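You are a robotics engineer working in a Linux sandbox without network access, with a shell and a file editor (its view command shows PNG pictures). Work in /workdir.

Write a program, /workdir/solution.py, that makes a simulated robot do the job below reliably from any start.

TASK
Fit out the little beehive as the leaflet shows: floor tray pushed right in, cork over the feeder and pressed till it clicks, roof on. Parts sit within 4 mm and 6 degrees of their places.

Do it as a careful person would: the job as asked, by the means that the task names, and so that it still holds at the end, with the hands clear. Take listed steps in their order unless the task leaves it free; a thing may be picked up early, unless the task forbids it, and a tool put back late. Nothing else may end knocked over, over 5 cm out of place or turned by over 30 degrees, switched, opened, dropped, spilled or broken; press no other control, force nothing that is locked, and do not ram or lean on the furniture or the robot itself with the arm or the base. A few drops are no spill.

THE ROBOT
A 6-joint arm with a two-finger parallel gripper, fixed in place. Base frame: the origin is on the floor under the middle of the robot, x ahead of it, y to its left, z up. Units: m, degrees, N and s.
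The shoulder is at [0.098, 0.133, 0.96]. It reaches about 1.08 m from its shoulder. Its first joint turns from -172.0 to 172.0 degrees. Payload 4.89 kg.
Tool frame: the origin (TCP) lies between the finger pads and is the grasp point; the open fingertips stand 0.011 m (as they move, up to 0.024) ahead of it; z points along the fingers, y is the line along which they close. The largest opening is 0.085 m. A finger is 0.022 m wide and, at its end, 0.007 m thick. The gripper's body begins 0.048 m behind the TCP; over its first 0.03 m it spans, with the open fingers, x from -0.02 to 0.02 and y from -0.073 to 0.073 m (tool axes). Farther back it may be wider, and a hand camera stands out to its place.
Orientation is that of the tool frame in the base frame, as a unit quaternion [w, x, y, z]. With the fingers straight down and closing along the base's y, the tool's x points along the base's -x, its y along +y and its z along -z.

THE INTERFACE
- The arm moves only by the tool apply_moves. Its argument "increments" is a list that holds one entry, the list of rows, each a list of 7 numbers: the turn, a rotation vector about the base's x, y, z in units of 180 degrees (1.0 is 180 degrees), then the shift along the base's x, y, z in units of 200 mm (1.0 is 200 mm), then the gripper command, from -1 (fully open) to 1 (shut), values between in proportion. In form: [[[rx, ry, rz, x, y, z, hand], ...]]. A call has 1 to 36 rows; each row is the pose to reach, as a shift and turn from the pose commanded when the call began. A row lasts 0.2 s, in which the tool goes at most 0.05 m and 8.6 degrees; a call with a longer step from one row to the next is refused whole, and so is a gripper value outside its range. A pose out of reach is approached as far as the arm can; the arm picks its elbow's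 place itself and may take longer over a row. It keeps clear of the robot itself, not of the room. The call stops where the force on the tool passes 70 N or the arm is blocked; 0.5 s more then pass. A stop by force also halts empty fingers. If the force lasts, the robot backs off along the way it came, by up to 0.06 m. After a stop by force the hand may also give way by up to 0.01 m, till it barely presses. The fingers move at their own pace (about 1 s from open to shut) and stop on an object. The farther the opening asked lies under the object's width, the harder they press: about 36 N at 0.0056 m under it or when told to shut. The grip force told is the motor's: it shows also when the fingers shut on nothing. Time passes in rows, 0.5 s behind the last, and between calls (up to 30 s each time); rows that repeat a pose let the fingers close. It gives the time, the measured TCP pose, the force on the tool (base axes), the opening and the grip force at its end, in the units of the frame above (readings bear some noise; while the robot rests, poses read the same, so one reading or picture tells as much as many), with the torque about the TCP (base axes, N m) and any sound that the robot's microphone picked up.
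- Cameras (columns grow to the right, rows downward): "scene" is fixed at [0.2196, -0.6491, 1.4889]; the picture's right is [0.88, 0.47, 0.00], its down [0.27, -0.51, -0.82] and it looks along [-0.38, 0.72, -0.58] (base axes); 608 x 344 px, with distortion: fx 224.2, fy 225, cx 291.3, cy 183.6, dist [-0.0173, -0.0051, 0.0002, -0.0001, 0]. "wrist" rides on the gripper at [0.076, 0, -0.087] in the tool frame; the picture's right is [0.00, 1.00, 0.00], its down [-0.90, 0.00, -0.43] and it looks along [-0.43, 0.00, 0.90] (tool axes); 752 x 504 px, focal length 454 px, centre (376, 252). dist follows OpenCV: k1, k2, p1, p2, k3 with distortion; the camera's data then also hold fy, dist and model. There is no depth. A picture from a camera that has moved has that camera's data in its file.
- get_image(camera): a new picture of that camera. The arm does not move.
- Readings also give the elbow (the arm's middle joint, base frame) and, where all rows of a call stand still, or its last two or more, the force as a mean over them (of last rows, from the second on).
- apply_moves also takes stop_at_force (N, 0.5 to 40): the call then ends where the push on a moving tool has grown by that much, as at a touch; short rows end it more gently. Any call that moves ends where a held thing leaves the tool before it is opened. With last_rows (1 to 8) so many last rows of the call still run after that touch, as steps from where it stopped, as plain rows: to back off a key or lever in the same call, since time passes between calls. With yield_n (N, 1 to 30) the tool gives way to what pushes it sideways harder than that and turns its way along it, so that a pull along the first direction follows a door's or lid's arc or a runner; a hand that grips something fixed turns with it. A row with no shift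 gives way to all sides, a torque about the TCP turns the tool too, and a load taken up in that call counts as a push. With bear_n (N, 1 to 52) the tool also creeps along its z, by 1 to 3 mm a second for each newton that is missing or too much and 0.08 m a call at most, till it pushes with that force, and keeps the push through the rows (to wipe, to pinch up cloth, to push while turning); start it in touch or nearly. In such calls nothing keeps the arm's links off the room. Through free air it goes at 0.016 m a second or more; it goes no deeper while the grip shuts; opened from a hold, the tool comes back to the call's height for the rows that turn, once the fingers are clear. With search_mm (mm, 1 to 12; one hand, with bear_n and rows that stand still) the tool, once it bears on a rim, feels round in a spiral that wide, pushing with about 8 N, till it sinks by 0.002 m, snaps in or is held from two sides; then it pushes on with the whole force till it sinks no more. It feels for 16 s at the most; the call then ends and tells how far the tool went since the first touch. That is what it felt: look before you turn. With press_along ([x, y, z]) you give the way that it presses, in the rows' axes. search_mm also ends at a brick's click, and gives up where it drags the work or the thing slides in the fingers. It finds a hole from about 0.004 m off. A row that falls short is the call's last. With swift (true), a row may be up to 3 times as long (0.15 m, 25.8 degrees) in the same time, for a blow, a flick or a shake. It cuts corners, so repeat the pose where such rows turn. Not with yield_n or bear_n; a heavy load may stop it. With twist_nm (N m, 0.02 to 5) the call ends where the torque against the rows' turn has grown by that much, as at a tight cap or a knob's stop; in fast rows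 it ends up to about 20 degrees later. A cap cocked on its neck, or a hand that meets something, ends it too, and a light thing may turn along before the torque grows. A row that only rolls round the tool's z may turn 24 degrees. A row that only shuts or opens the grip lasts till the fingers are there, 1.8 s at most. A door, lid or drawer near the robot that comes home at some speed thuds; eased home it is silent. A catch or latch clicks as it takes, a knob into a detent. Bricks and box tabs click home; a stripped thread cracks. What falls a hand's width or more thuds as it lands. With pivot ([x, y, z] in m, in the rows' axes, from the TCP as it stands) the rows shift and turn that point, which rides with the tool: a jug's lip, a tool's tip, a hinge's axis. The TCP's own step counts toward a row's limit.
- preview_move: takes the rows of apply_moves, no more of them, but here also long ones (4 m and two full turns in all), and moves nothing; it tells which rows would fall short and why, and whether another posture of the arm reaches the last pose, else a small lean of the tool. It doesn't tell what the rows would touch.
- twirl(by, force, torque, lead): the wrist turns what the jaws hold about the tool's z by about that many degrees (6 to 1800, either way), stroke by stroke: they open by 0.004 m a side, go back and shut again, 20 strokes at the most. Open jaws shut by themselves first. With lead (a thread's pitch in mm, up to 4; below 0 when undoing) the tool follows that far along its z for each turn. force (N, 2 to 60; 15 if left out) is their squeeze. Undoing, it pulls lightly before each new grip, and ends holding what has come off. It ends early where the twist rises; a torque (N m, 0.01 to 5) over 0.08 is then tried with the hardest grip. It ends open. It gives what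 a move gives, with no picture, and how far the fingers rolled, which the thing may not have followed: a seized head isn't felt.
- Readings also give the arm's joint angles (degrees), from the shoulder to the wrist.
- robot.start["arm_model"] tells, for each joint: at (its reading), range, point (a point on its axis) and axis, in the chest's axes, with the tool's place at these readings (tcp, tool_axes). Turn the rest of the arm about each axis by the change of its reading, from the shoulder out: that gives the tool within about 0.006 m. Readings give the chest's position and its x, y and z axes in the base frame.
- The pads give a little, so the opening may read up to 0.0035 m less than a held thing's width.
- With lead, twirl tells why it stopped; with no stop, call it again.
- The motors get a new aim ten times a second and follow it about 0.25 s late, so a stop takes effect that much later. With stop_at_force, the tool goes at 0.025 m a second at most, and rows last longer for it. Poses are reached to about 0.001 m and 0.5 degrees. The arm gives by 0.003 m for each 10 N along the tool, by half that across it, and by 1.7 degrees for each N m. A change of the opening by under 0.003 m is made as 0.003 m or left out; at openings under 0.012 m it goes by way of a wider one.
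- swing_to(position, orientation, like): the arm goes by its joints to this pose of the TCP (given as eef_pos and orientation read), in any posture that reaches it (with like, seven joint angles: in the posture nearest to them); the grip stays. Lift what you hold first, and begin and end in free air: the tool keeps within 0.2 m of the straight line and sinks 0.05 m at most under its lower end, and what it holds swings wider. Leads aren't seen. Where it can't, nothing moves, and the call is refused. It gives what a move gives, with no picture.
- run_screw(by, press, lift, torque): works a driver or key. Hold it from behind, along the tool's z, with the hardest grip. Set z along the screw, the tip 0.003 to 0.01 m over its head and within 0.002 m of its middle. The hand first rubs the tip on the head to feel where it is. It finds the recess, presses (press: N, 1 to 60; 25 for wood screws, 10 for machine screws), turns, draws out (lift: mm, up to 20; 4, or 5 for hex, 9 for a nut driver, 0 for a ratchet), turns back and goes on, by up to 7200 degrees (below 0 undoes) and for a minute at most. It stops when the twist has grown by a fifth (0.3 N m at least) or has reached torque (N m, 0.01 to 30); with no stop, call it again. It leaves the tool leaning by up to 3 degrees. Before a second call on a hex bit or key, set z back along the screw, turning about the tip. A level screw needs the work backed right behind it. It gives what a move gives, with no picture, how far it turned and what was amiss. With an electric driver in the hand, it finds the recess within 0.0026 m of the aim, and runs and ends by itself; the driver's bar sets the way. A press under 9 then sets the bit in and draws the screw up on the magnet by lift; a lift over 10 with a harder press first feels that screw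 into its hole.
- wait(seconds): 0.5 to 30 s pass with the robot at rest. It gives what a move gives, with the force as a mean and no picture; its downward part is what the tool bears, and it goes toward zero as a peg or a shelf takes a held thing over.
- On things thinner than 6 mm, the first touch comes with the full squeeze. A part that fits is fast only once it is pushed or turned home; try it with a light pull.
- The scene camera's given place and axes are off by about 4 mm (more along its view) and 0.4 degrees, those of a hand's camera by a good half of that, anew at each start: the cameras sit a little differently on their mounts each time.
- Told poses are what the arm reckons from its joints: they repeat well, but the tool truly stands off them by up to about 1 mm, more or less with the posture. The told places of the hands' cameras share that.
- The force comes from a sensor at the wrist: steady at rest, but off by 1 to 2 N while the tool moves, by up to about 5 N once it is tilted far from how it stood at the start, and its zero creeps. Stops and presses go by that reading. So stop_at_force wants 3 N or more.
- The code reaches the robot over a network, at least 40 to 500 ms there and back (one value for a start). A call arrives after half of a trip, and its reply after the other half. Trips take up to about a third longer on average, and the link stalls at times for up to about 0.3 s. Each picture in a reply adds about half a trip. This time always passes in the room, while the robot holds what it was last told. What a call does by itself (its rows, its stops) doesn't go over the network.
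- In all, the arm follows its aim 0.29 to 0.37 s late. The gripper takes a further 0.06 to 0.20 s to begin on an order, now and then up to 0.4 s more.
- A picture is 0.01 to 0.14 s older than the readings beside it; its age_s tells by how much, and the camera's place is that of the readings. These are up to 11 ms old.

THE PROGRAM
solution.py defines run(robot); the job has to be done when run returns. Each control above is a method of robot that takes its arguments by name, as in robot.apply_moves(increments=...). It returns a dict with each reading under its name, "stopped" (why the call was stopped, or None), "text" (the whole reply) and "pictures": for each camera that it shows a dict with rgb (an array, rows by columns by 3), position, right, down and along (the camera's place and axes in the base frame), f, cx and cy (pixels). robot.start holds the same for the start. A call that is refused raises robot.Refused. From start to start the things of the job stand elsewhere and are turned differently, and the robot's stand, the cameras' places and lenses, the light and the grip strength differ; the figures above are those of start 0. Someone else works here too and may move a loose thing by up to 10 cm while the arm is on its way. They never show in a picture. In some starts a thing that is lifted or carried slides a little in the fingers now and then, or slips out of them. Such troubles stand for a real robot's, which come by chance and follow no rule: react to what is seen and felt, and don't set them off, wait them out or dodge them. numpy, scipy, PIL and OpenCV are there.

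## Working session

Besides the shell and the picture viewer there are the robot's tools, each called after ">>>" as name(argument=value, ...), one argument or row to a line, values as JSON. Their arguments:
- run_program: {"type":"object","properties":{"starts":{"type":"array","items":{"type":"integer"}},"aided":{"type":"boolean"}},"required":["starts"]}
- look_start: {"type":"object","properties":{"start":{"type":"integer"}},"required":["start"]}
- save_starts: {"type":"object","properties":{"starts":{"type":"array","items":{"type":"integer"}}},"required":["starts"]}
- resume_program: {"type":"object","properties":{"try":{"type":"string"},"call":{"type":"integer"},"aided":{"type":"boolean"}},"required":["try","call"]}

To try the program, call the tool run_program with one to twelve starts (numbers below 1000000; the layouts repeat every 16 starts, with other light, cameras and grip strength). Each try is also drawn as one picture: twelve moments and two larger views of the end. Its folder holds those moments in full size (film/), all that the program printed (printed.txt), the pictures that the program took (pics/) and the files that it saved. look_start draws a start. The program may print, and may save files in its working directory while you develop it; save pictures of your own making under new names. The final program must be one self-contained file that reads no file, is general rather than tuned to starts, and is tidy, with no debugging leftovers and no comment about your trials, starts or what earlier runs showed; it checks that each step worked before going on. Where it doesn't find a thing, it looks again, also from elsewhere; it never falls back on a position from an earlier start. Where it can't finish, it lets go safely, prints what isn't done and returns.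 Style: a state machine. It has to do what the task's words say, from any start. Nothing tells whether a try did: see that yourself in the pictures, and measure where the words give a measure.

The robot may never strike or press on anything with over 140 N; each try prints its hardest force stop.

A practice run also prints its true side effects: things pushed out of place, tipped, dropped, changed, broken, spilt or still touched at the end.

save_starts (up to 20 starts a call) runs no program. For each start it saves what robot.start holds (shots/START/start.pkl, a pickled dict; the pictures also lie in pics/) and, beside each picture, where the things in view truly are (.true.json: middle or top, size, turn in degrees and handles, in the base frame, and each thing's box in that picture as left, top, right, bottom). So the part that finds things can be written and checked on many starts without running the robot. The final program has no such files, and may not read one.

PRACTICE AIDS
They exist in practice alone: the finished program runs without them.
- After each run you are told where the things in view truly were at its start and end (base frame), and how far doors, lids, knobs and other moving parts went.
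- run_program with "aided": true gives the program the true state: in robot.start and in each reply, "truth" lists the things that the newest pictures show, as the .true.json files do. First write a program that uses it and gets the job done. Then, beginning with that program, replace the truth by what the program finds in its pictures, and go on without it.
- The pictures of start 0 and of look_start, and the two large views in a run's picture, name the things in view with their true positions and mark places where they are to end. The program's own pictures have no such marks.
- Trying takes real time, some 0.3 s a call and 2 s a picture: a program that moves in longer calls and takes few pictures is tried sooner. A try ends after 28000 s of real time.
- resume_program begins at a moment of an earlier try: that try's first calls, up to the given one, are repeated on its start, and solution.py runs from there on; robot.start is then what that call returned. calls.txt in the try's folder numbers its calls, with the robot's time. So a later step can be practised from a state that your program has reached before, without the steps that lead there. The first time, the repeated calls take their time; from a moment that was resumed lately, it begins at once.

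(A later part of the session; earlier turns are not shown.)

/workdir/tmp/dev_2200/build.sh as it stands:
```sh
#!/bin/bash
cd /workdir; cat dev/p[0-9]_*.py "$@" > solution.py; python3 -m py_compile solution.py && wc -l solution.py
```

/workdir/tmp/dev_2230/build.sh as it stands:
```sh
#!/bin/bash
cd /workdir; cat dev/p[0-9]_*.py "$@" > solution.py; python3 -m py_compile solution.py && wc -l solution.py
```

```bash
cd /workdir; cat dev/p9_job.py
```

```text
# ---------------------------------------------------------------- the job

class Fitting:
    """How a part goes down into the hive (mm).

    Its seat, where it comes from, the heights over the seat at which it may catch, the points of it that have to be
    in line and how closely, how far over the seat it is let go where the fingers can't follow it down, how proud of
    that it may stop and still be in, how much higher it may be let go if it stops there twice, how widely to try
    round the seat if it catches, and how far toward the camera it is first held to show against a plain ground.
    """

    def __init__(self, seat, above, catches, points, tolerance, gap=0.0, proud=2.5, slack=0.0, leeway=1.0, aside=0.0):
        self.seat, self.above, self.catches, self.aside = seat, at_mm(*above), catches, aside * MM
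        self.points, self.tolerance = np.array(points) * MM, tolerance * MM
        self.gap, self.proud, self.slack, self.nudges = gap, proud, slack, NUDGES * leeway

    def stations(self, seat):
        return [self.above @ seat, at_mm(0, 0, self.catches[0] + 5) @ seat, at_mm(0, 0, self.gap) @ seat]

    def stages(self):
        """Heights for the way down, close together where the part could catch; a long way is cut before a late catch."""
        tops = [c + 5.0 for c, before in zip(self.catches, (np.inf, *self.catches)) if before - c > 40]
        for top, end in zip(tops, tops[1:] + [self.gap or -3.5]):
            heights = [top]
            while heights[-1] > end:
                step = 1.2 if any(-2 < heights[-1] - c < 6 for c in (*self.catches, 0)) else 4
                heights.append(max(heights[-1] - step, end))
            yield heights + [end]


NUDGES = np.array([(0, 0), (0, 0)] + [s * np.array(n) for n in ((0.5, 0.9), (0.9, -0.5), (0.4, -1.7), (1.7, 0.4), (1.3, 1.3), (1.3, -1.3))
                                      for s in (1, -1)])
FITTINGS = {
    "gate": Fitting(at_mm(ENTRANCE, -68.3, FLOOR) @ turn(X, 0.8), (0, -14, 48), (40,), [(-30, 0, 0), (30, 0, 0)], 0.35, slack=10),
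    "excluder": Fitting(at_mm(GROOVE, 0, FLOOR), (0, 0, 132), (120, 113.5, 103), [(0, -55, 0), (0, 55, 0)], 0.35,
                        slack=16, aside=45),
    "feeder": Fitting(at_mm(FEEDER_BAY, 0, FLOOR), (0, 0, 132), (120, 113.5, 103), [(0, -55, 0), (0, 55, 0)], 0.5, slack=12),
    **{f"frame {i + 1}": Fitting(at_mm(x, 0, LEDGE - 92), (0, 0, 121), (109, 17, 10.5, 6), [(0, -61, 92), (0, 61, 92)], 0.4, gap=4.5)
       for i, x in enumerate(FRAME_SLOTS[::-1])},
    "crown board": Fitting(at_mm(0, 0, BOARD_REST), (0, 0, 20), (6,), [(-115, 0, 0), (115, 0, 0)], 0.45, proud=0.8),
    "cork": Fitting(at_mm(FEED_HOLE, 0, BOARD_REST), (0, 0, 25), (6,), [(0, 0, 0)], 0.4),
    "roof": Fitting(at_mm(0, 0, 129), (0, 0, 45), (17,), [(-120, 0, 0), (120, 0, 0)], 0.55, leeway=(3, 2))}
TRAY_HOME, TRAY_LET_GO, TRAY_OUTSIDE = at_mm(-23.5, 0, 8), at_mm(-93, 0, 10), at_mm(-239, 0, 10.5)
TRAY_WAY = [at_mm(-245, 0, 120), at_mm(-245, 0, 10.5), TRAY_LET_GO]
TRAY_NUDGES = [(0, 0), (0, -2.2), (0, 2.5), (1, -1), (-1, 1)]


class Job(Hand):
    """The leaflet's steps. Each state's method tells whether its step is done, and is entered anew until it is."""

    def __init__(self, robot):
        super().__init__(robot)
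        self.things, self.done = self.scene.things, set()
        self.hive, self.tray, self.gate, self.cork = (self.things[name] for name in ("hive", "floor tray", "gate", "cork"))

    def survey(self):
        scene, mount, views = self.scene, self.arm.mount, []
        for stations in (SURVEY, SECOND_SURVEY):
            views += self.sweep(stations)
            if scene.hue is None:
                scene.hue = table_hue(views)
                line_up(mount, views)
                calibrate(mount, views, [])
            for thing in self.things.values():
                if thing.name == "rack":
                    large = [t for t in self.things.values() if t.pose is not None and t.shape.radius > 0.08 and t.holder is None]
                    for t, T in zip(large, calibrate(mount, views, [t.body for t in large])):
                        scene.place(t, T)
                if thing.pose is None and thing.holder is None and (T := scene.seek(thing, views)) is not None:
                    scene.place(thing, T)
            missing = [t.name for t in self.things.values() if t.pose is None and t.grasps]
            if not missing:
                scene.table = TableMap(views, scene.hue, scene.bodies())
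                return True
        raise Trouble(f"not to be seen: {', '.join(missing)}")

    # the hive's place

    def fits(self, thing, grasp, stations, H, but=(), spare=0.0):
        """Whether the thing, held so, can go through these poses in the frame H of the hive."""
        way = [T @ grasp.pose for a, b in zip(stations, stations[1:]) for T in straight(H @ a, H @ b, 0.02)]
        if not self.arm.kinematics.reaches(way + [way[-1] @ shift(z=-0.04)]):
            return False
        seated = [t for t in self.scene.contents(self.hive) if t is not thing]
        outside = self.scene.bodies(thing, self.hive, *seated, *but)
        inside = [(HIVE, H)] + [(t.shape, H @ t.seat) for t in seated]
        load = move(inv(grasp.pose), thing.shape.cage)
        return bool((self.scene.room(way, grasp.loosened, outside, load) > SNUG + (spare, spare, spare / 2)).all()
                    and (self.scene.room(way, grasp.loosened, inside) > SNUG).all())

    def pushes(self, H, spare=0.0):
        """Tool poses, in the tray's frame, with which the shut fingers can push it home."""
        bodies = self.scene.bodies(self.tray, self.hive) + [(HIVE, H)]
        for lean, roll in itertools.product((50, 42, 58), (180, 90, -90, 0)):
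            ahead = 11 * np.cos(np.radians(lean)) if roll in (0, 180) else 7 * np.cos(np.radians(lean))
            P = at_mm(-105 - ahead, 0, 9) @ pointing(0, lean, roll) @ shift(z=-tip_ahead(0))
            way = straight(H @ at_mm(-12, 0, 0) @ TRAY_LET_GO @ P @ shift(z=-0.04), H @ TRAY_LET_GO @ P)
            if (self.scene.room(way + straight(way[-1], H @ TRAY_HOME @ P), 0.0, bodies) > SNUG + (0, spare, 0)).all():
                yield P

    def suits(self, H, spare):
        """Whether the hive, standing at H, leaves room for the roof and the gate, and for the tray if that isn't in."""
        tray, gate, fitting, ease = self.tray, self.gate, FITTINGS["gate"], 0.15 if spare else 0.4
        return (self.scene.table.depth(move(H @ FITTINGS["roof"].seat, ROOF.cage)).min() > spare / 2 - MM
                and (tray.holder is self.hive
                     or any(self.fits(tray, g, TRAY_WAY, H, spare=spare) for g in tray.grasps if g.cost < ease)
                     and next(self.pushes(H, spare), None) is not None)
                and any(self.fits(gate, g, fitting.stations(fitting.seat), H, [tray], spare)
                        for g in gate.grasps if g.cost < ease and g.pose[2, 0] < 0))

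    def place_for_hive(self):
        """The nearest pose for the hive that suits, stands clear of the rest and leaves the low parts within reach."""
        hive, scene = self.hive, self.scene
        x, y, yaw = *hive.pose[:2, 3], yaw_of(hive.pose)
        others = scene.bodies(hive, *scene.contents(hive))
        low = np.array([move(t.pose, t.grasps[0].pose[:3, 3]) for t in self.things.values()
                        if t.grasps and t.holder is None and t.shape.high[2] < 0.08]) * (1, 1, 0) + (0, 0, TABLE + 0.022)
        cells = scene.free_cells(0.02, others, 0.08)[0]
        places = np.array([(*cell[:2], yaw + angle) for cell in cells for angle in range(-180, 180, 15)]).reshape(-1, 3)
        reach = np.linalg.norm(places[:, :2] - self.arm.kinematics.shoulder[:2], axis=1)
        cost = np.hypot(places[:, 0] - x, places[:, 1] - y) / 0.1 + np.abs(places[:, 2] - yaw) / 120 + np.abs(reach - 0.65) / 0.15
        for H in planars(places[np.argsort(cost)]):
            if (scene.is_free(HIVE, H, others) and HIVE.depth(move(inv(H), low)).min() > 0.06 and self.suits(H, 0.012)
                    and self.choose(hive, hive.pose, hive.grasps, lambda g: self.can_leave(hive, g, H))):
                return H
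        raise Trouble("there is no place for the hive")

    def make_room(self):
        """Stands the hive where its tray slot and its front are free, and measures it and the camera's mount there."""
        hive = self.hive
        if not self.suits(hive.pose, 0.004):
            H = self.place_for_hive()
            note("hive to", H, hive.pose)
            if not self.pick(hive, hive.grasps, lambda g: self.can_leave(hive, g, H)):
                return False
            self.set_down(H)
            self.release(self.grasp.opening)
            self.scene.place(hive, H)
        views = self.views_of(hive, 0.3, 3)
        if not self.verify(hive, views):
            return False
        self.scene.place(hive, calibrate(self.arm.mount, views, [hive.body])[0])
        note("mount", self.arm.mount.error * np.r_[[1000] * 3, [57.3] * 3], hive.pose)
        return self.suits(hive.pose, 0.0)

    def tool_for(self, station):
        """The tool's pose with which the thing in the hand stands at this pose in the hive's frame."""
        return self.hive.pose @ station @ inv(self.hold)

    def offset(self, seat, T):
        """Where the pose T lies from a seat in the hive."""
        return inv(seat) @ inv(self.hive.pose) @ T

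    def sight_of_hive(self, tool):
        """How many of the hive's edge points that show from here past the load fix its place, in the weaker direction."""
        k = self.view.seen_from(tool).visible(*self.hive.body, self.in_sight(tool, self.hive))
        return np.sum(1 - np.abs(HIVE.tangents[k, :2]), 0).min()

    def peek(self, tool):
        """Measures the hive from a place beside this pose, where the load doesn't hide it."""
        bodies, best = self.scene.bodies(self.held), (25, None)
        for radius, rise in itertools.product((0.05, 0.09, 0.14, 0.2), (0.003, 0.04)):
            for T in (shift(x, y, rise) @ tool for x, y in circle(0, 0, radius, 12)):
                if self.scene.room([T], self.arm.opening, bodies, self.load()).min() > 0.01:
                    worth = min(self.sight_of_hive(T), 120) / (1 + 4 * radius + self.scene.hazard(T, self.load()) / 3)
                    best = max(best, (worth, T), key=lambda b: b[0])
        if best[1] is not None:
            self.travel(best[1])
            self.check_load()
            if not self.refit(self.hive, [self.view]):
                raise Trouble("the hive isn't where it was")

    def hover(self, station):
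        """Brings what is held to a pose by the hive, and makes sure there of the hive; tells whether the grasp has held."""
        grasp, blind = self.grasp, self.sight_of_hive(self.tool_for(station)) < 45
        note("sight", self.sight_of_hive(self.tool_for(station)))
        if blind and self.held is not self.tray:
            self.peek(self.tool_for(station))
        for _ in range(3):
            if self.grasp is grasp and np.dot(apart(self.arm.aim, self.tool_for(station)), (1, MM)) > 3 * MM:
                self.travel(self.tool_for(station))
            self.check_load()
            if self.grasp is not grasp:
                return False
            if not self.refit(self.hive, [self.view], sigmas=(0.5, 0.5, 0.3, 0.03, 0.03, 0.3) if blind else None) and not blind:
                raise Trouble("the hive isn't where it was")
            if np.dot(apart(self.arm.aim, self.tool_for(station)), (1, MM)) < 12 * MM:
                return True
        raise Trouble(f"the {self.held.name} can't be brought in line")

    # the floor tray

    def in_slot(self):
        """Whether the tray lies in its slot, however far; if so, it goes with the hive from now on."""
        off = self.offset(TRAY_HOME, self.tray.pose)
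        inside = -0.195 < off[0, 3] < 0.005 and np.abs(off[1:3, 3]).max() < 7 * MM and apart(off, UPRIGHT)[1] < 6
        self.tray.holder, self.tray.seat = self.hive if inside else None, shift(min(off[0, 3], 0)) @ TRAY_HOME
        return inside

    def insert_tray(self):
        tray, hive = self.tray, self.hive
        if self.held is None and self.in_slot():
            return True
        if self.held is None and not self.suits(hive.pose, 0.0):
            self.make_room()
        self.take(tray, lambda g: self.fits(tray, g, TRAY_WAY, hive.pose))
        for nudge in TRAY_NUDGES:
            aside = at_mm(0, *nudge)
            if not self.hover(TRAY_WAY[1]):
                return False
            outside = self.tool_for(aside @ TRAY_OUTSIDE)
            self.go([outside], speed=0.03)
            self.arm.settle(outside, move(self.hold, [(0.105, 0, 0), (-0.1, 0, 0)]), 0.7 * MM, (1, 1, 0.5))
            tray.haunts.append(hive.pose @ at_mm(0, 0, -2) @ TRAY_LET_GO)
            self.feel(self.tool_for(aside @ TRAY_LET_GO), 0.02)
            note("tray in", self.offset(TRAY_LET_GO, self.arm.tool @ self.hold))
            inside = self.offset(TRAY_LET_GO, self.arm.tool @ self.hold)[0, 3] > -4 * MM
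            if inside and self.refit(hive, [self.look()]):
                self.release(self.grasp.loosened)
                tray.holder, tray.seat = hive, inv(hive.pose) @ tray.pose
                return True
            self.go([outside], speed=0.04)
            if inside:
                raise Trouble("the hive isn't where it was")
            self.peek(outside)
        raise Trouble("the floor tray doesn't go into its slot")

    def push_tray(self):
        tray, hive = self.tray, self.hive
        P = next(self.pushes(hive.pose), None)
        if P is None:
            raise Trouble("there is no room to push the floor tray")
        start = at_mm(tray.seat[0, 3] / MM - 8, 0, 11) @ P
        self.travel(hive.pose @ start @ shift(z=-0.04))
        self.arm.open_to(0)
        if not self.verify(hive, [self.look()]):
            return False
        self.go([hive.pose @ start], speed=0.06)
        self.feel(hive.pose @ at_mm(3, 0, 3) @ TRAY_HOME @ P, 0.012)
        felt = self.offset(TRAY_HOME, self.arm.tool @ inv(P))[0, 3]
        back = shift(*(-0.012 * hive.pose[:3, 0])) @ self.arm.aim
        self.go([back, back @ shift(z=-0.07)], speed=0.06)
        self.arm.open_to(WIDEST)
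        tray.seat = shift(min(felt, 0)) @ TRAY_HOME
        views = [self.look()]
        if not (self.refit(hive, views) and self.refit(tray, views, sigmas=(6, 1, 1, 0.3, 0.3, 0.5))):
            self.verify(hive, self.views_of(hive, 0.3, 2))
            self.verify(tray, self.views_of(tray, 0.3, 2))
        note("tray home", felt, self.offset(TRAY_HOME, tray.pose))
        if not self.in_slot():
            self.done.discard("put the floor tray in")
        return tray.holder is hive and tray.seat[0, 3] > TRAY_HOME[0, 3] - 1.5 * MM

    # the parts that go in from above

    def insert_gate(self):
        if self.held is None and not self.suits(self.hive.pose, 0.0):
            self.make_room()
        return self.insert("gate")

    def insert(self, name):
        """Takes a part and sets it into the first free seat for its kind, unless it has come to lie in one."""
        thing, hive = self.things[name], self.hive
        base = self.things["crown board"].seat @ inv(FITTINGS["crown board"].seat) if thing is self.cork else UPRIGHT
        taken = [t.seat for t in self.scene.contents(hive) if t.shape is thing.shape and t is not thing]
        free = [f for n, f in FITTINGS.items() if self.things[n].shape is thing.shape and all(apart(f.seat, S)[0] > 0.01 for S in taken)]
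        fitting = free[0]

        def seat_for(grasp):
            seats = sorted((base @ fitting.seat @ T for T in thing.turns), key=lambda S: self.effort(hive.pose @ S @ grasp.pose))
            return next((S for S in seats if self.fits(thing, grasp, fitting.stations(S), hive.pose)), None)

        for seat in (base @ f.seat @ T for f in free for T in thing.turns):
            if self.held is None and np.all(np.less(apart(hive.pose @ seat, thing.pose), (4 * MM, 16))) and self.sits(thing, seat):
                return True
        self.take(thing, lambda g: seat_for(g) is not None)
        self.arm.clicked &= thing is not self.cork
        return self.lower(thing, fitting, seat_for(self.grasp))

    def effort(self, tool):
        """How far the joints have to turn to this pose."""
        now, then = self.arm.kinematics.joints([self.arm.aim, tool])
        return np.nan_to_num(np.abs(then - now).max(), nan=360)

    def descend(self, fitting, seat, nudge):
        """Lowers what is held toward its seat, measuring anew before each later stage; tells at what height (mm) it ends."""
        for stage, heights in enumerate(fitting.stages()):
            if stage:
                self.check_load()
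                self.refit(self.hive, [self.view], sigmas=(2, 2, 1, 0.03, 0.03, 1))
            way = [self.tool_for(at_mm(*nudge, h) @ seat) for h in heights]
            if stage and np.any(np.greater(apart(self.arm.aim, way[0]), (12 * MM, 3))):
                break
            self.go(way[:1], speed=0.05)
            self.arm.settle(way[0], move(self.hold, fitting.points), fitting.tolerance)
            stopped = self.arm.run(way[1:], stop_at_force=4)
            self.check_hold()
            if stopped:
                break
        note("lowered", self.held, self.offset(seat, self.arm.tool @ self.hold))
        return self.offset(seat, self.arm.tool @ self.hold)[2, 3] / MM

    def lower(self, thing, fitting, seat):
        """Sets the thing in the hand into its seat, trying round it if it catches, lets go and checks how it sits."""
        blocked, aside = 0, shift(*(fitting.aside * (seat @ self.grasp.pose)[:2, 0]))
        for tries, nudge in enumerate(fitting.nudges):
            if not self.hover(aside @ fitting.above @ seat):
                return False
            thing.haunts.append(self.hive.pose @ seat)
            height = self.descend(fitting, seat, nudge)
            if height < fitting.gap + fitting.proud + fitting.slack * (tries > 0):
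                self.release(self.grasp.loosened)
                return self.sits(thing, seat)
            self.go([shift(z=(fitting.catches[0] + 5 - height) * MM) @ self.arm.aim, self.tool_for(fitting.above @ seat)], speed=0.05)
            blocked += np.abs(np.subtract(fitting.catches, height)).min() > 3
            if blocked == 2 and thing.shape is EXCLUDER:
                self.grip_anew(thing)
                return False
            if blocked == 4:
                break
        raise Trouble(f"the {thing.name} doesn't go in")

    def sits(self, thing, seat):
        """Whether the part is seen in its seat, at a first look or else in more pictures of the hive."""
        hive, stood, views = self.hive, self.hive.pose, []
        for again in (False, True):
            thing.holder, thing.seat = hive, seat
            self.scene.place(hive, stood)
            if again or thing.shape is ROOF:
                views += self.views_of(hive, 0.3, 2)
            else:
                views += self.views_of(thing, 0.3) if thing.shape is BOARD else [self.look()]
            self.refit(hive, views)
            seen = self.refit(thing, views, sigmas=(1.5, 1.5, 1.5, 0.5, 0.5, 1))
            off = self.offset(seat, thing.pose)
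            note("sits", thing, seen, off)
            level = apart(off, UPRIGHT)[1] < 4.5 or thing is self.cork
            if seen and level and np.abs(off[:2, 3]).max() < 3.5 * MM and -6 < off[2, 3] / MM < FITTINGS[thing.name].proud + 0.6:
                thing.seat = inv(hive.pose) @ thing.pose if thing.shape in (BOARD, CORK) else seat
                return True
        thing.holder, thing.lost = None, not seen
        return False

    def press_cork(self):
        hive, cork = self.hive, self.cork
        top = shift(*cork.seat[:2, 3], BOARD_REST * MM + 18 * MM)
        P = min((top @ pointing(0, 0, roll) @ shift(z=-tip_ahead(0)) for roll in range(0, 360, 30)), key=lambda T: self.effort(hive.pose @ T))
        self.travel(hive.pose @ at_mm(0, 0, 50) @ P)
        if not self.verify(hive, [self.look()]):
            return False
        self.arm.open_to(0)
        self.go([hive.pose @ at_mm(0, 0, 12) @ P], speed=0.05)
        for force in (22, 34):
            self.feel(hive.pose @ at_mm(0, 0, -16) @ P, 0.005, force)
            note("press", force, self.offset(P, self.arm.tool), self.arm.force)
            if self.arm.clicked:
                break
        self.go([hive.pose @ at_mm(0, 0, 80) @ P], speed=0.06)
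        self.arm.open_to(WIDEST)
        self.verify(hive, self.views_of(hive, 0.3, 2))
        return self.arm.clicked

    def inspect(self):
        """Looks the hive over from three sides; what shows of its parts has to be in place."""
        hive, views = self.hive, self.views_of(self.hive, 0.3, 3)
        if not self.verify(hive, views):
            return False
        for name, step in (("floor tray", "push the floor tray home"), ("gate", "put the gate in"), ("roof", "put the roof on")):
            part = self.things[name]
            if self.refit(part, views, sigmas=(2, 2, 2, 1, 1, 1)):
                distance, angle = apart(hive.pose @ part.seat, part.pose)
                note("inspect", part, self.offset(part.seat, part.pose))
                if distance > 4 * MM or angle > 6:
                    part.seat = inv(hive.pose) @ part.pose
                    self.done.discard(step)
                    return False
        return True

    # troubles

    def recover(self):
        """Brings the hand out of touch, and lets go of what it holds where that is safe."""
        rise = 0.01 if self.held is not None else 0.12
        self.arm.follow([self.scene.raised(self.arm.aim, min(self.arm.aim[2, 3] + rise, TABLE + 0.35))], speed=0.04)
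        try:
            if self.held is not None:
                self.put_back()
        except Trouble:
            if self.held is not None:
                self.arm.follow([shift(z=-0.4) @ self.arm.aim], speed=0.02, stop_at_force=4)
                self.release(self.grasp.opening)

    def resume(self):
        """After a trouble, finds what was lost and makes sure of the hive before the step is taken again."""
        if self.scene.table is not None:
            for thing in self.things.values():
                if thing.lost:
                    self.find(thing)
                else:
                    thing.missed = []
            self.verify(self.hive, self.views_of(self.hive, 0.3, 2))

    def leave_off(self):
        """Takes the hand up out of the way."""
        self.arm.follow([self.scene.raised(self.arm.aim, TABLE + 0.35)], speed=0.1)


STATES = {"look over the table": Job.survey,
          "make room round the hive": Job.make_room,
          "put the floor tray in": Job.insert_tray,
          "push the floor tray home": Job.push_tray,
          "put the gate in": Job.insert_gate,
          **{f"put the {name} in": functools.partial(Job.insert, name=name) for name in list(FITTINGS)[1:-1]},
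          "press the cork till it clicks": Job.press_cork,
          "put the roof on": functools.partial(Job.insert, name="roof"),
          "check the hive": Job.inspect}
TRIES = 12


def run(robot):
    """Always enters the first state that isn't done; a state may find that an earlier one has to be done again."""
    job, tries, troubled = Job(robot), collections.Counter(), False
    while (left := [state for state in STATES if state not in job.done]) and tries[left[0]] < TRIES:
        state = left[0]
        tries[state] += 1
        note("STATE", state)
        try:
            if troubled:
                job.resume()
            troubled = False
            if STATES[state](job):
                job.done.add(state)
        except (Trouble, robot.Refused) as trouble:
            print(f"While trying to {state}: {trouble}.")
            note("TROUBLE", trouble)
            troubled = True
            job.recover()
    job.leave_off()
    print(f"Not done: {'; '.join(left)}." if left else "The hive is fitted out.")
```

```bash
cd /workdir; cat > dev/sheet.py <<'E'
import sys,glob,cv2,numpy as np
run=sys.argv[1]; d=glob.glob(f'runs/{run}*')[0]
fs=sorted(glob.glob(d+'/pics/*_wrist.png'))
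lo,hi=int(sys.argv[2]),int(sys.argv[3]); cols=int(sys.argv[4]) if len(sys.argv)>4 else 4
fs=[f for f in fs if lo<=int(f.split('/')[-1][:3])<=hi]
w=1500//cols; h=w*504//752
ims=[]
for f in fs:
    im=cv2.resize(cv2.imread(f),(w,h),interpolation=cv2.INTER_AREA); cv2.putText(im,f.split('/')[-1][:3],(4,18),0,0.6,(0,255,255),2); ims.append(im)
while len(ims)%cols: ims.append(np.zeros_like(ims[0]))
cv2.imwrite('tmp/o.png',np.vstack([np.hstack(ims[i:i+cols]) for i in range(0,len(ims),cols)]))
E
python3 dev/sheet.py 042_start151 133 197 5
```

```text
(no output)
```

View /workdir/tmp/o.png

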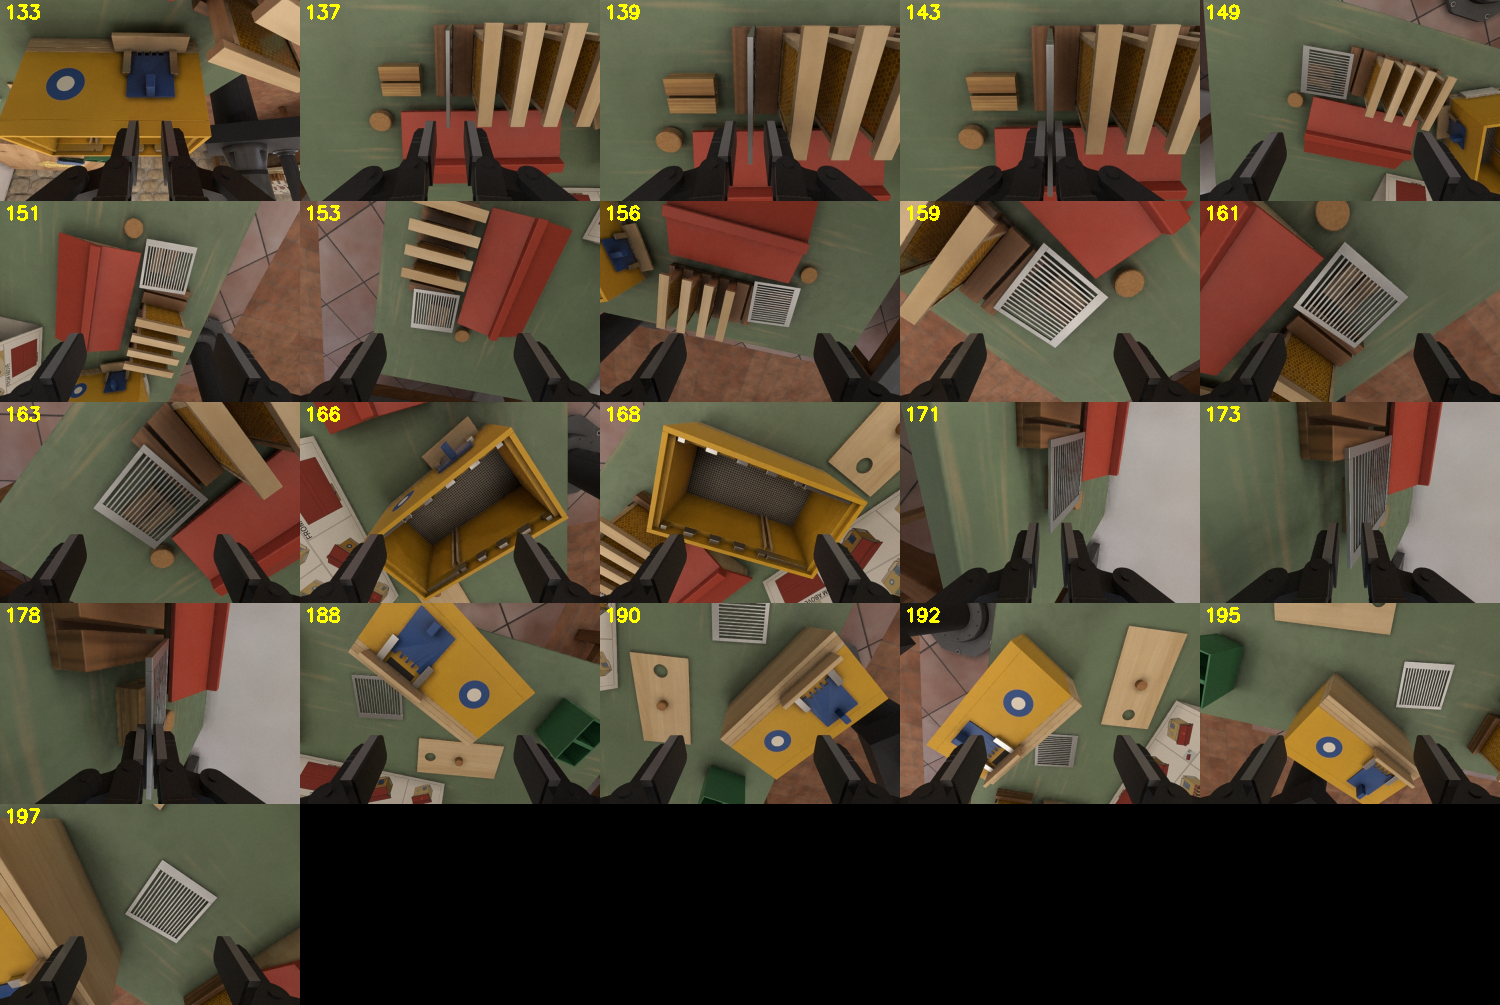

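```bash
cd /workdir; dev/build.sh dev/dbg.py; cat dev/dbg.py; cat dev/p7_scene.py | sed -n 1,60p
```

```text
2427 solution.py

import pickle, time
np.set_printoptions(precision=3,suppress=True,linewidth=200)
_n=[0]; _A=[None]; _calls=[0]; LOUD=[True]; _log=open('log.txt','w')
def _fmt(a):
    if isinstance(a,Thing): return a.name
    if isinstance(a,np.ndarray) and a.shape==(4,4):
        return '[%s|%s]'%(' '.join('%.1f'%x for x in a[:3,3]*1000),' '.join('%.1f'%x for x in np.degrees(rotvec(a))))
    if isinstance(a,(float,np.floating)): return '%.4g'%a
    return str(a)
def note(*a):
    if a[0]=='refit': a=(a[0],a[1],inv(a[1].pose)@a[2])+a[3:]
    if a[0]=='hold': a=a[:2]+a[3:]
    print('#%d v%d t%.0f'%(_calls[0],_n[0]-1,_A[0].reply.get('time',0) if _A[0] else 0),*map(_fmt,a),file=_log,flush=True)
def _picture(self):
    o=self.robot.get_image(camera="wrist"); P=o['pictures']['wrist']; _calls[0]+=1
    J=globals().get('_J')
    st=None if J is None else dict(poses={n:t.pose for n,t in J.things.items()},held=J.held and J.held.name,hold=J.hold)
    pickle.dump(dict(pic={k:v for k,v in P.items()},truth=o.get('truth'),p=self.tool[:3,3],R=self.tool[:3,:3],opening=self.opening,q=self.reply['joint angles'],mount=self.mount.error.copy(),state=st),open(f'v_{_n[0]:03d}.pkl','wb'))
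    v=View(P,self.tool,self.opening,self.mount); v.n=_n[0]; v.truth=o.get('truth'); _n[0]+=1
    return v
Arm.picture=_picture
_read=Arm.read
def _rd(self,reply):
    _A[0]=self; r=_read(self,reply); _calls[0]+=1
    extra={k:v for k,v in reply.items() if k not in('time','eef_pos','orientation','force','moment','opening','gripper_force','joint angles','elbow','chest position','chest axes','stopped','text','pictures','truth','arm_model') and v is not None}
    extra={k:v for k,v in extra.items() if not k.startswith(('mean','joints allow','stopped'))}
    st=reply.get('stopped') or ''
    if extra or (st and 'changed by as much' not in st): note('   reply',st[:150],np.array(reply['force']),extra or '')
    print(_calls[0]-1,reply.get('text'),file=_txt,flush=True)
    return r
_txt=open('replies.txt','w')
Arm.read=_rd

_init=Job.__init__
def _ji(self,robot):
    global _J
    _init(self,robot); _J=self
Job.__init__=_ji


# ---------------------------------------------------------------- the table and what stands on it

class TableMap:
    """The table's outline and the heights of whatever stands on it besides the things of the job."""

    CELL, CORNER, SIZE = 0.01, np.array([-0.3, -0.8]), (180, 220)
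    LEVELS = (0.03, 0.06, 0.1, 0.16, 0.3)

    def __init__(self, views, hue, bodies):
        cells = np.stack(np.meshgrid(*map(np.arange, self.SIZE), indexing="ij"), -1) * self.CELL + self.CORNER
        clear = np.zeros((1 + len(self.LEVELS), *self.SIZE), bool)
        other, shown = np.zeros((2, *self.SIZE), bool)
        for view in views:
            green = cv2.medianBlur(np.uint8(likeness(view, "table", hue) > 0.4), 5) > 0
            hidden = covered(view, bodies)
            for i, level in enumerate((0,) + self.LEVELS):
                row, col, seen = view.pixels(np.insert(cells, 2, TABLE + level, axis=2))
                clear[i] |= seen & green[row, col]
                if i == 0:
                    other |= seen & ~hidden[row, col]
                    shown |= seen
        bare = cv2.morphologyEx(np.uint8(clear[0]), cv2.MORPH_OPEN, np.ones((5, 5), np.uint8))
        top, taken = np.zeros((2, *self.SIZE), np.uint8)
        cv2.fillConvexPoly(top, cv2.convexHull(cv2.findNonZero(bare)), 1)
        for shape, T in bodies:
            cv2.fillConvexPoly(taken, cv2.convexHull(np.int32(self.cell(move(T, shape.corners)))[::-1].T.copy()), 1)
        self.inside = cv2.distanceTransform(top, cv2.DIST_L2, 5) * self.CELL
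        strange = (self.inside > 0.025) & ~clear[0] & (other | ~shown) & ~cv2.dilate(taken, np.ones((3, 3), np.uint8)).astype(bool)
        strange = cv2.morphologyEx(np.uint8(strange), cv2.MORPH_OPEN, np.ones((3, 3), np.uint8)) > 0
        self.away = [cv2.distanceTransform(np.uint8(~strange | c), cv2.DIST_L2, 5) * self.CELL - self.CELL
                     for c in np.logical_or.accumulate(clear[:-1])]

    def cell(self, points):
        index = np.clip(np.round((points[..., :2] - self.CORNER) / self.CELL), 0, np.array(self.SIZE) - 1).astype(int)
        return index[..., 0], index[..., 1]

    def depth(self, points):
        """How far the points are from the unknown things."""
        at = self.cell(points)
        return np.min([np.maximum(away[at], points[..., 2] - TABLE - level) for away, level in zip(self.away, self.LEVELS)], 0)

    def margin(self, points):
        """How far the points lie within the table's edge."""
        return self.inside[self.cell(points)]


Find = collections.namedtuple("Find", "merit pose match count support afloat")


class Scene:
    """Where the things are, and how much room they leave."""

    def __init__(self, kinematics):
        self.kinematics, self.things = kinematics, kit()
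        self.hue = self.table = None
        racked = [(f"frame {i + 1}", x) for i, x in enumerate(RACK_SLOTS)] + [("excluder", RACK_SHEET)]
        for name, x in racked:
            self.things[name].holder, self.things[name].seat = self.things["rack"], at_mm(x, 0, 8)
```

>>> run_program(
  starts=[151,157],
  aided=true,
)

```text
start 151: the program ran to its end; ended at 769 s after 353 calls; force stops 0; side effects: none; picture: runs/043_start151/film.png
truly, at the start (base frame, m): hive body middle [0.574, 0.202, 0.813], turned 69.0 degrees; floor tray middle [0.309, 0.388, 0.754], turned 98.0 degrees; entrance gate middle [0.836, -0.215, 0.745], turned 54.0 degrees; queen excluder middle [0.774, -0.074, 0.803], turned -45.0 degrees; feeder middle [0.202, 0.518, 0.792], turned 124.0 degrees; comb frame middle [0.654, 0.046, 0.798], turned -45.0 degrees; comb frame middle [0.684, 0.016, 0.798], turned -45.0 degrees; comb frame middle [0.713, -0.013, 0.798], turned -45.0 degrees; comb frame middle [0.743, -0.043, 0.798], turned -45.0 degrees; crown board middle [0.485, 0.499, 0.751], turned -36.0 degrees; hive roof middle [0.855, 0.084, 0.778], turned -44.0 degrees; cork middle [0.943, -0.086, 0.75], turned 158.0 degrees; leaflet middle [0.779, 0.488, 0.873], turned -46.0 degrees; frame holder middle [0.714, -0.014, 0.754], turned -45.0 degrees
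truly, at the end (base frame, m): hive body middle [0.595, 0.235, 0.813], turned 69.0 degrees; floor tray middle [0.572, 0.218, 0.762], turned 69.0 degrees; entrance gate middle [0.639, 0.162, 0.802], turned 70.0 degrees; hive roof middle [0.582, 0.24, 0.908], turned -111.0 degrees; frame holder middle [0.715, -0.015, 0.754], turned -45.0 degrees; leaflet middle [0.779, 0.488, 0.873], turned -46.0 degrees
While trying to put the frame 1 in: the frame 1 slipped out of the fingers.
The hive is fitted out.

start 157: the program ran to its end; ended at 854 s after 378 calls; force stops 0; side effects: none; picture: runs/043_start157/film.png
truly, at the start (base frame, m): hive body middle [0.557, 0.288, 0.813], turned 65.0 degrees; floor tray middle [0.342, 0.45, 0.754], turned -51.0 degrees; entrance gate middle [0.613, -0.063, 0.745], turned 10.0 degrees; queen excluder middle [0.739, -0.039, 0.803], turned -45.0 degrees; feeder middle [0.241, 0.351, 0.792], turned 56.0 degrees; comb frame middle [0.619, 0.081, 0.798], turned -45.0 degrees; comb frame middle [0.648, 0.052, 0.798], turned -45.0 degrees; comb frame middle [0.678, 0.022, 0.798], turned -45.0 degrees; comb frame middle [0.708, -0.008, 0.798], turned -45.0 degrees; crown board middle [0.44, 0.66, 0.751], turned -53.0 degrees; hive roof middle [0.923, 0.043, 0.778], turned -55.0 degrees; cork middle [0.862, -0.132, 0.75], turned 45.0 degrees; frame holder middle [0.679, 0.021, 0.754], turned -45.0 degrees; leaflet middle [0.778, 0.48, 0.873], turned -46.0 degrees
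truly, at the end (base frame, m): hive body middle [0.556, 0.318, 0.813], turned 80.0 degrees; floor tray middle [0.536, 0.297, 0.762], turned 80.0 degrees; entrance gate middle [0.613, 0.255, 0.802], turned 80.0 degrees; hive roof middle [0.541, 0.32, 0.908], turned -100.0 degrees; leaflet middle [0.778, 0.48, 0.873], turned -46.0 degrees
While trying to put the cork in: the cork slipped out of the fingers.
The hive is fitted out.
```

```bash
cd /workdir; cat > solution.py <<'E'
def run(robot):
    s = robot.start
    for k in ('time','eef_pos','orientation','force','opening','joint angles','elbow','stopped'):
        print(k, s.get(k))
E
```

```text
(no output)
```

>>> resume_program(
  try="042_start151",
  call=148,
)

```text
start 151: the program ran to its end; ended at 384 s after 0 calls; force stops 0; side effects: nuc body is still touched; nuc excluder is still touched; picture: runs/044_start151/film.png
truly, at the start (base frame, m): hive body middle [0.574, 0.202, 0.813], turned 69.0 degrees; floor tray middle [0.309, 0.388, 0.754], turned 98.0 degrees; entrance gate middle [0.836, -0.215, 0.745], turned 54.0 degrees; queen excluder middle [0.774, -0.074, 0.803], turned -45.0 degrees; feeder middle [0.202, 0.518, 0.792], turned 124.0 degrees; comb frame middle [0.654, 0.046, 0.798], turned -45.0 degrees; comb frame middle [0.684, 0.016, 0.798], turned -45.0 degrees; comb frame middle [0.713, -0.013, 0.798], turned -45.0 degrees; comb frame middle [0.743, -0.043, 0.798], turned -45.0 degrees; crown board middle [0.485, 0.499, 0.751], turned -36.0 degrees; hive roof middle [0.855, 0.084, 0.778], turned -44.0 degrees; cork middle [0.943, -0.086, 0.75], turned 158.0 degrees; leaflet middle [0.779, 0.488, 0.873], turned -46.0 degrees; frame holder middle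 [0.714, -0.014, 0.754], turned -45.0 degrees
truly, at the end (base frame, m): hive body middle [0.386, 0.252, 0.837], turned 107.0 degrees; floor tray middle [0.437, 0.242, 0.81], turned 107.0 degrees; entrance gate middle [0.425, 0.208, 0.898], turned 107.0 degrees; queen excluder middle [0.458, 0.335, 0.876], turned 2.0 degrees; feeder middle [0.202, 0.518, 0.792], turned 124.0 degrees; comb frame middle [0.648, 0.048, 0.798], turned -43.0 degrees; comb frame middle [0.679, 0.02, 0.798], turned -43.0 degrees; comb frame middle [0.71, -0.009, 0.798], turned -43.0 degrees; comb frame middle [0.741, -0.037, 0.798], turned -43.0 degrees; crown board middle [0.48, 0.51, 0.751], turned -37.0 degrees; hive roof middle [0.855, 0.084, 0.778], turned -44.0 degrees; cork middle [0.943, -0.086, 0.75], turned 158.0 degrees; leaflet middle [0.779, 0.488, 0.873], turned -46.0 degrees
time 383.9
eef_pos [0.4039, 0.3137, 0.9088]
orientation [0.17, -0.666, 0.696, -0.207]
force [1.8, -22.2, 59.4]
opening 0.012
joint angles [36.4, 5.2, 0.0, 136.5, 165.4, 110.7, -55.4]
elbow [0.0871, 0.0291, 1.3829]
stopped None
```

>>> resume_program(
  try="042_start151",
  call=152,
)

```text
start 151: the program ran to its end; ended at 391 s after 0 calls; force stops 1, the hardest at 77 N; side effects: nuc body is still touched; picture: runs/045_start151/film.png
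truly, at the start (base frame, m): hive body middle [0.574, 0.202, 0.813], turned 69.0 degrees; floor tray middle [0.309, 0.388, 0.754], turned 98.0 degrees; entrance gate middle [0.836, -0.215, 0.745], turned 54.0 degrees; queen excluder middle [0.774, -0.074, 0.803], turned -45.0 degrees; feeder middle [0.202, 0.518, 0.792], turned 124.0 degrees; comb frame middle [0.654, 0.046, 0.798], turned -45.0 degrees; comb frame middle [0.684, 0.016, 0.798], turned -45.0 degrees; comb frame middle [0.713, -0.013, 0.798], turned -45.0 degrees; comb frame middle [0.743, -0.043, 0.798], turned -45.0 degrees; crown board middle [0.485, 0.499, 0.751], turned -36.0 degrees; hive roof middle [0.855, 0.084, 0.778], turned -44.0 degrees; cork middle [0.943, -0.086, 0.75], turned 158.0 degrees; leaflet middle [0.779, 0.488, 0.873], turned -46.0 degrees; frame holder middle [0.714, -0.014, 0.754], turned -45.0 degrees
truly, at the end (base frame, m): hive body middle [0.363, 0.244, 0.823], turned 107.0 degrees; floor tray middle [0.415, 0.234, 0.807], turned 107.0 degrees; entrance gate middle [0.37, 0.19, 0.889], turned 107.0 degrees; queen excluder middle [0.45, 0.282, 0.819], turned 8.0 degrees; feeder middle [0.202, 0.518, 0.792], turned 124.0 degrees; comb frame middle [0.648, 0.048, 0.798], turned -43.0 degrees; comb frame middle [0.679, 0.02, 0.798], turned -43.0 degrees; comb frame middle [0.71, -0.009, 0.798], turned -43.0 degrees; comb frame middle [0.741, -0.037, 0.798], turned -43.0 degrees; crown board middle [0.48, 0.51, 0.751], turned -37.0 degrees; hive roof middle [0.855, 0.084, 0.778], turned -44.0 degrees; cork middle [0.943, -0.086, 0.75], turned 158.0 degrees; leaflet middle [0.779, 0.488, 0.873], turned -46.0 degrees
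time 391.2
eef_pos [0.4015, 0.3469, 0.9014]
orientation [-0.078, -0.669, 0.685, -0.278]
force [-4.1, -0.4, 5.0]
opening 0.0255
joint angles [44.8, 16.4, 0.0, 112.5, 118.4, 122.1, -40.8]
elbow [0.1401, 0.0901, 1.3679]
stopped stopped in row 12: the force on the tool passed its limit at 77 N (the readings are from after the stop); the commanded pose is now the measured one
```

>>> resume_program(
  try="042_start151",
  call=146,
)

```text
start 151: the program ran to its end; ended at 373 s after 0 calls; force stops 0; side effects: nuc excluder is still touched; picture: runs/046_start151/film.png
truly, at the start (base frame, m): hive body middle [0.574, 0.202, 0.813], turned 69.0 degrees; floor tray middle [0.309, 0.388, 0.754], turned 98.0 degrees; entrance gate middle [0.836, -0.215, 0.745], turned 54.0 degrees; queen excluder middle [0.774, -0.074, 0.803], turned -45.0 degrees; feeder middle [0.202, 0.518, 0.792], turned 124.0 degrees; comb frame middle [0.654, 0.046, 0.798], turned -45.0 degrees; comb frame middle [0.684, 0.016, 0.798], turned -45.0 degrees; comb frame middle [0.713, -0.013, 0.798], turned -45.0 degrees; comb frame middle [0.743, -0.043, 0.798], turned -45.0 degrees; crown board middle [0.485, 0.499, 0.751], turned -36.0 degrees; hive roof middle [0.855, 0.084, 0.778], turned -44.0 degrees; cork middle [0.943, -0.086, 0.75], turned 158.0 degrees; leaflet middle [0.779, 0.488, 0.873], turned -46.0 degrees; frame holder middle [0.714, -0.014, 0.754], turned -45.0 degrees
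truly, at the end (base frame, m): hive body middle [0.596, 0.234, 0.813], turned 70.0 degrees; queen excluder middle [0.834, -0.108, 0.78], turned -138.0 degrees; feeder middle [0.202, 0.518, 0.792], turned 124.0 degrees; comb frame middle [0.655, 0.045, 0.798], turned -45.0 degrees; comb frame middle [0.685, 0.015, 0.798], turned -45.0 degrees; comb frame middle [0.715, -0.015, 0.798], turned -45.0 degrees; comb frame middle [0.744, -0.044, 0.798], turned -45.0 degrees; hive roof middle [0.855, 0.084, 0.778], turned -44.0 degrees; cork middle [0.943, -0.086, 0.75], turned 158.0 degrees; gate holder middle [0.852, -0.11, 0.753], turned 45.0 degrees; frame holder middle [0.715, -0.015, 0.754], turned -45.0 degrees
time 373.4
eef_pos [0.7946, -0.1587, 0.8021]
orientation [0.163, 0.298, 0.796, 0.502]
force [2.1, -2.7, 5.6]
opening 0.0057
joint angles [-40.0, 51.3, 0.0, 91.1, 139.1, 26.3, -1.1]
elbow [0.3181, -0.2079, 1.2259]
stopped None
```

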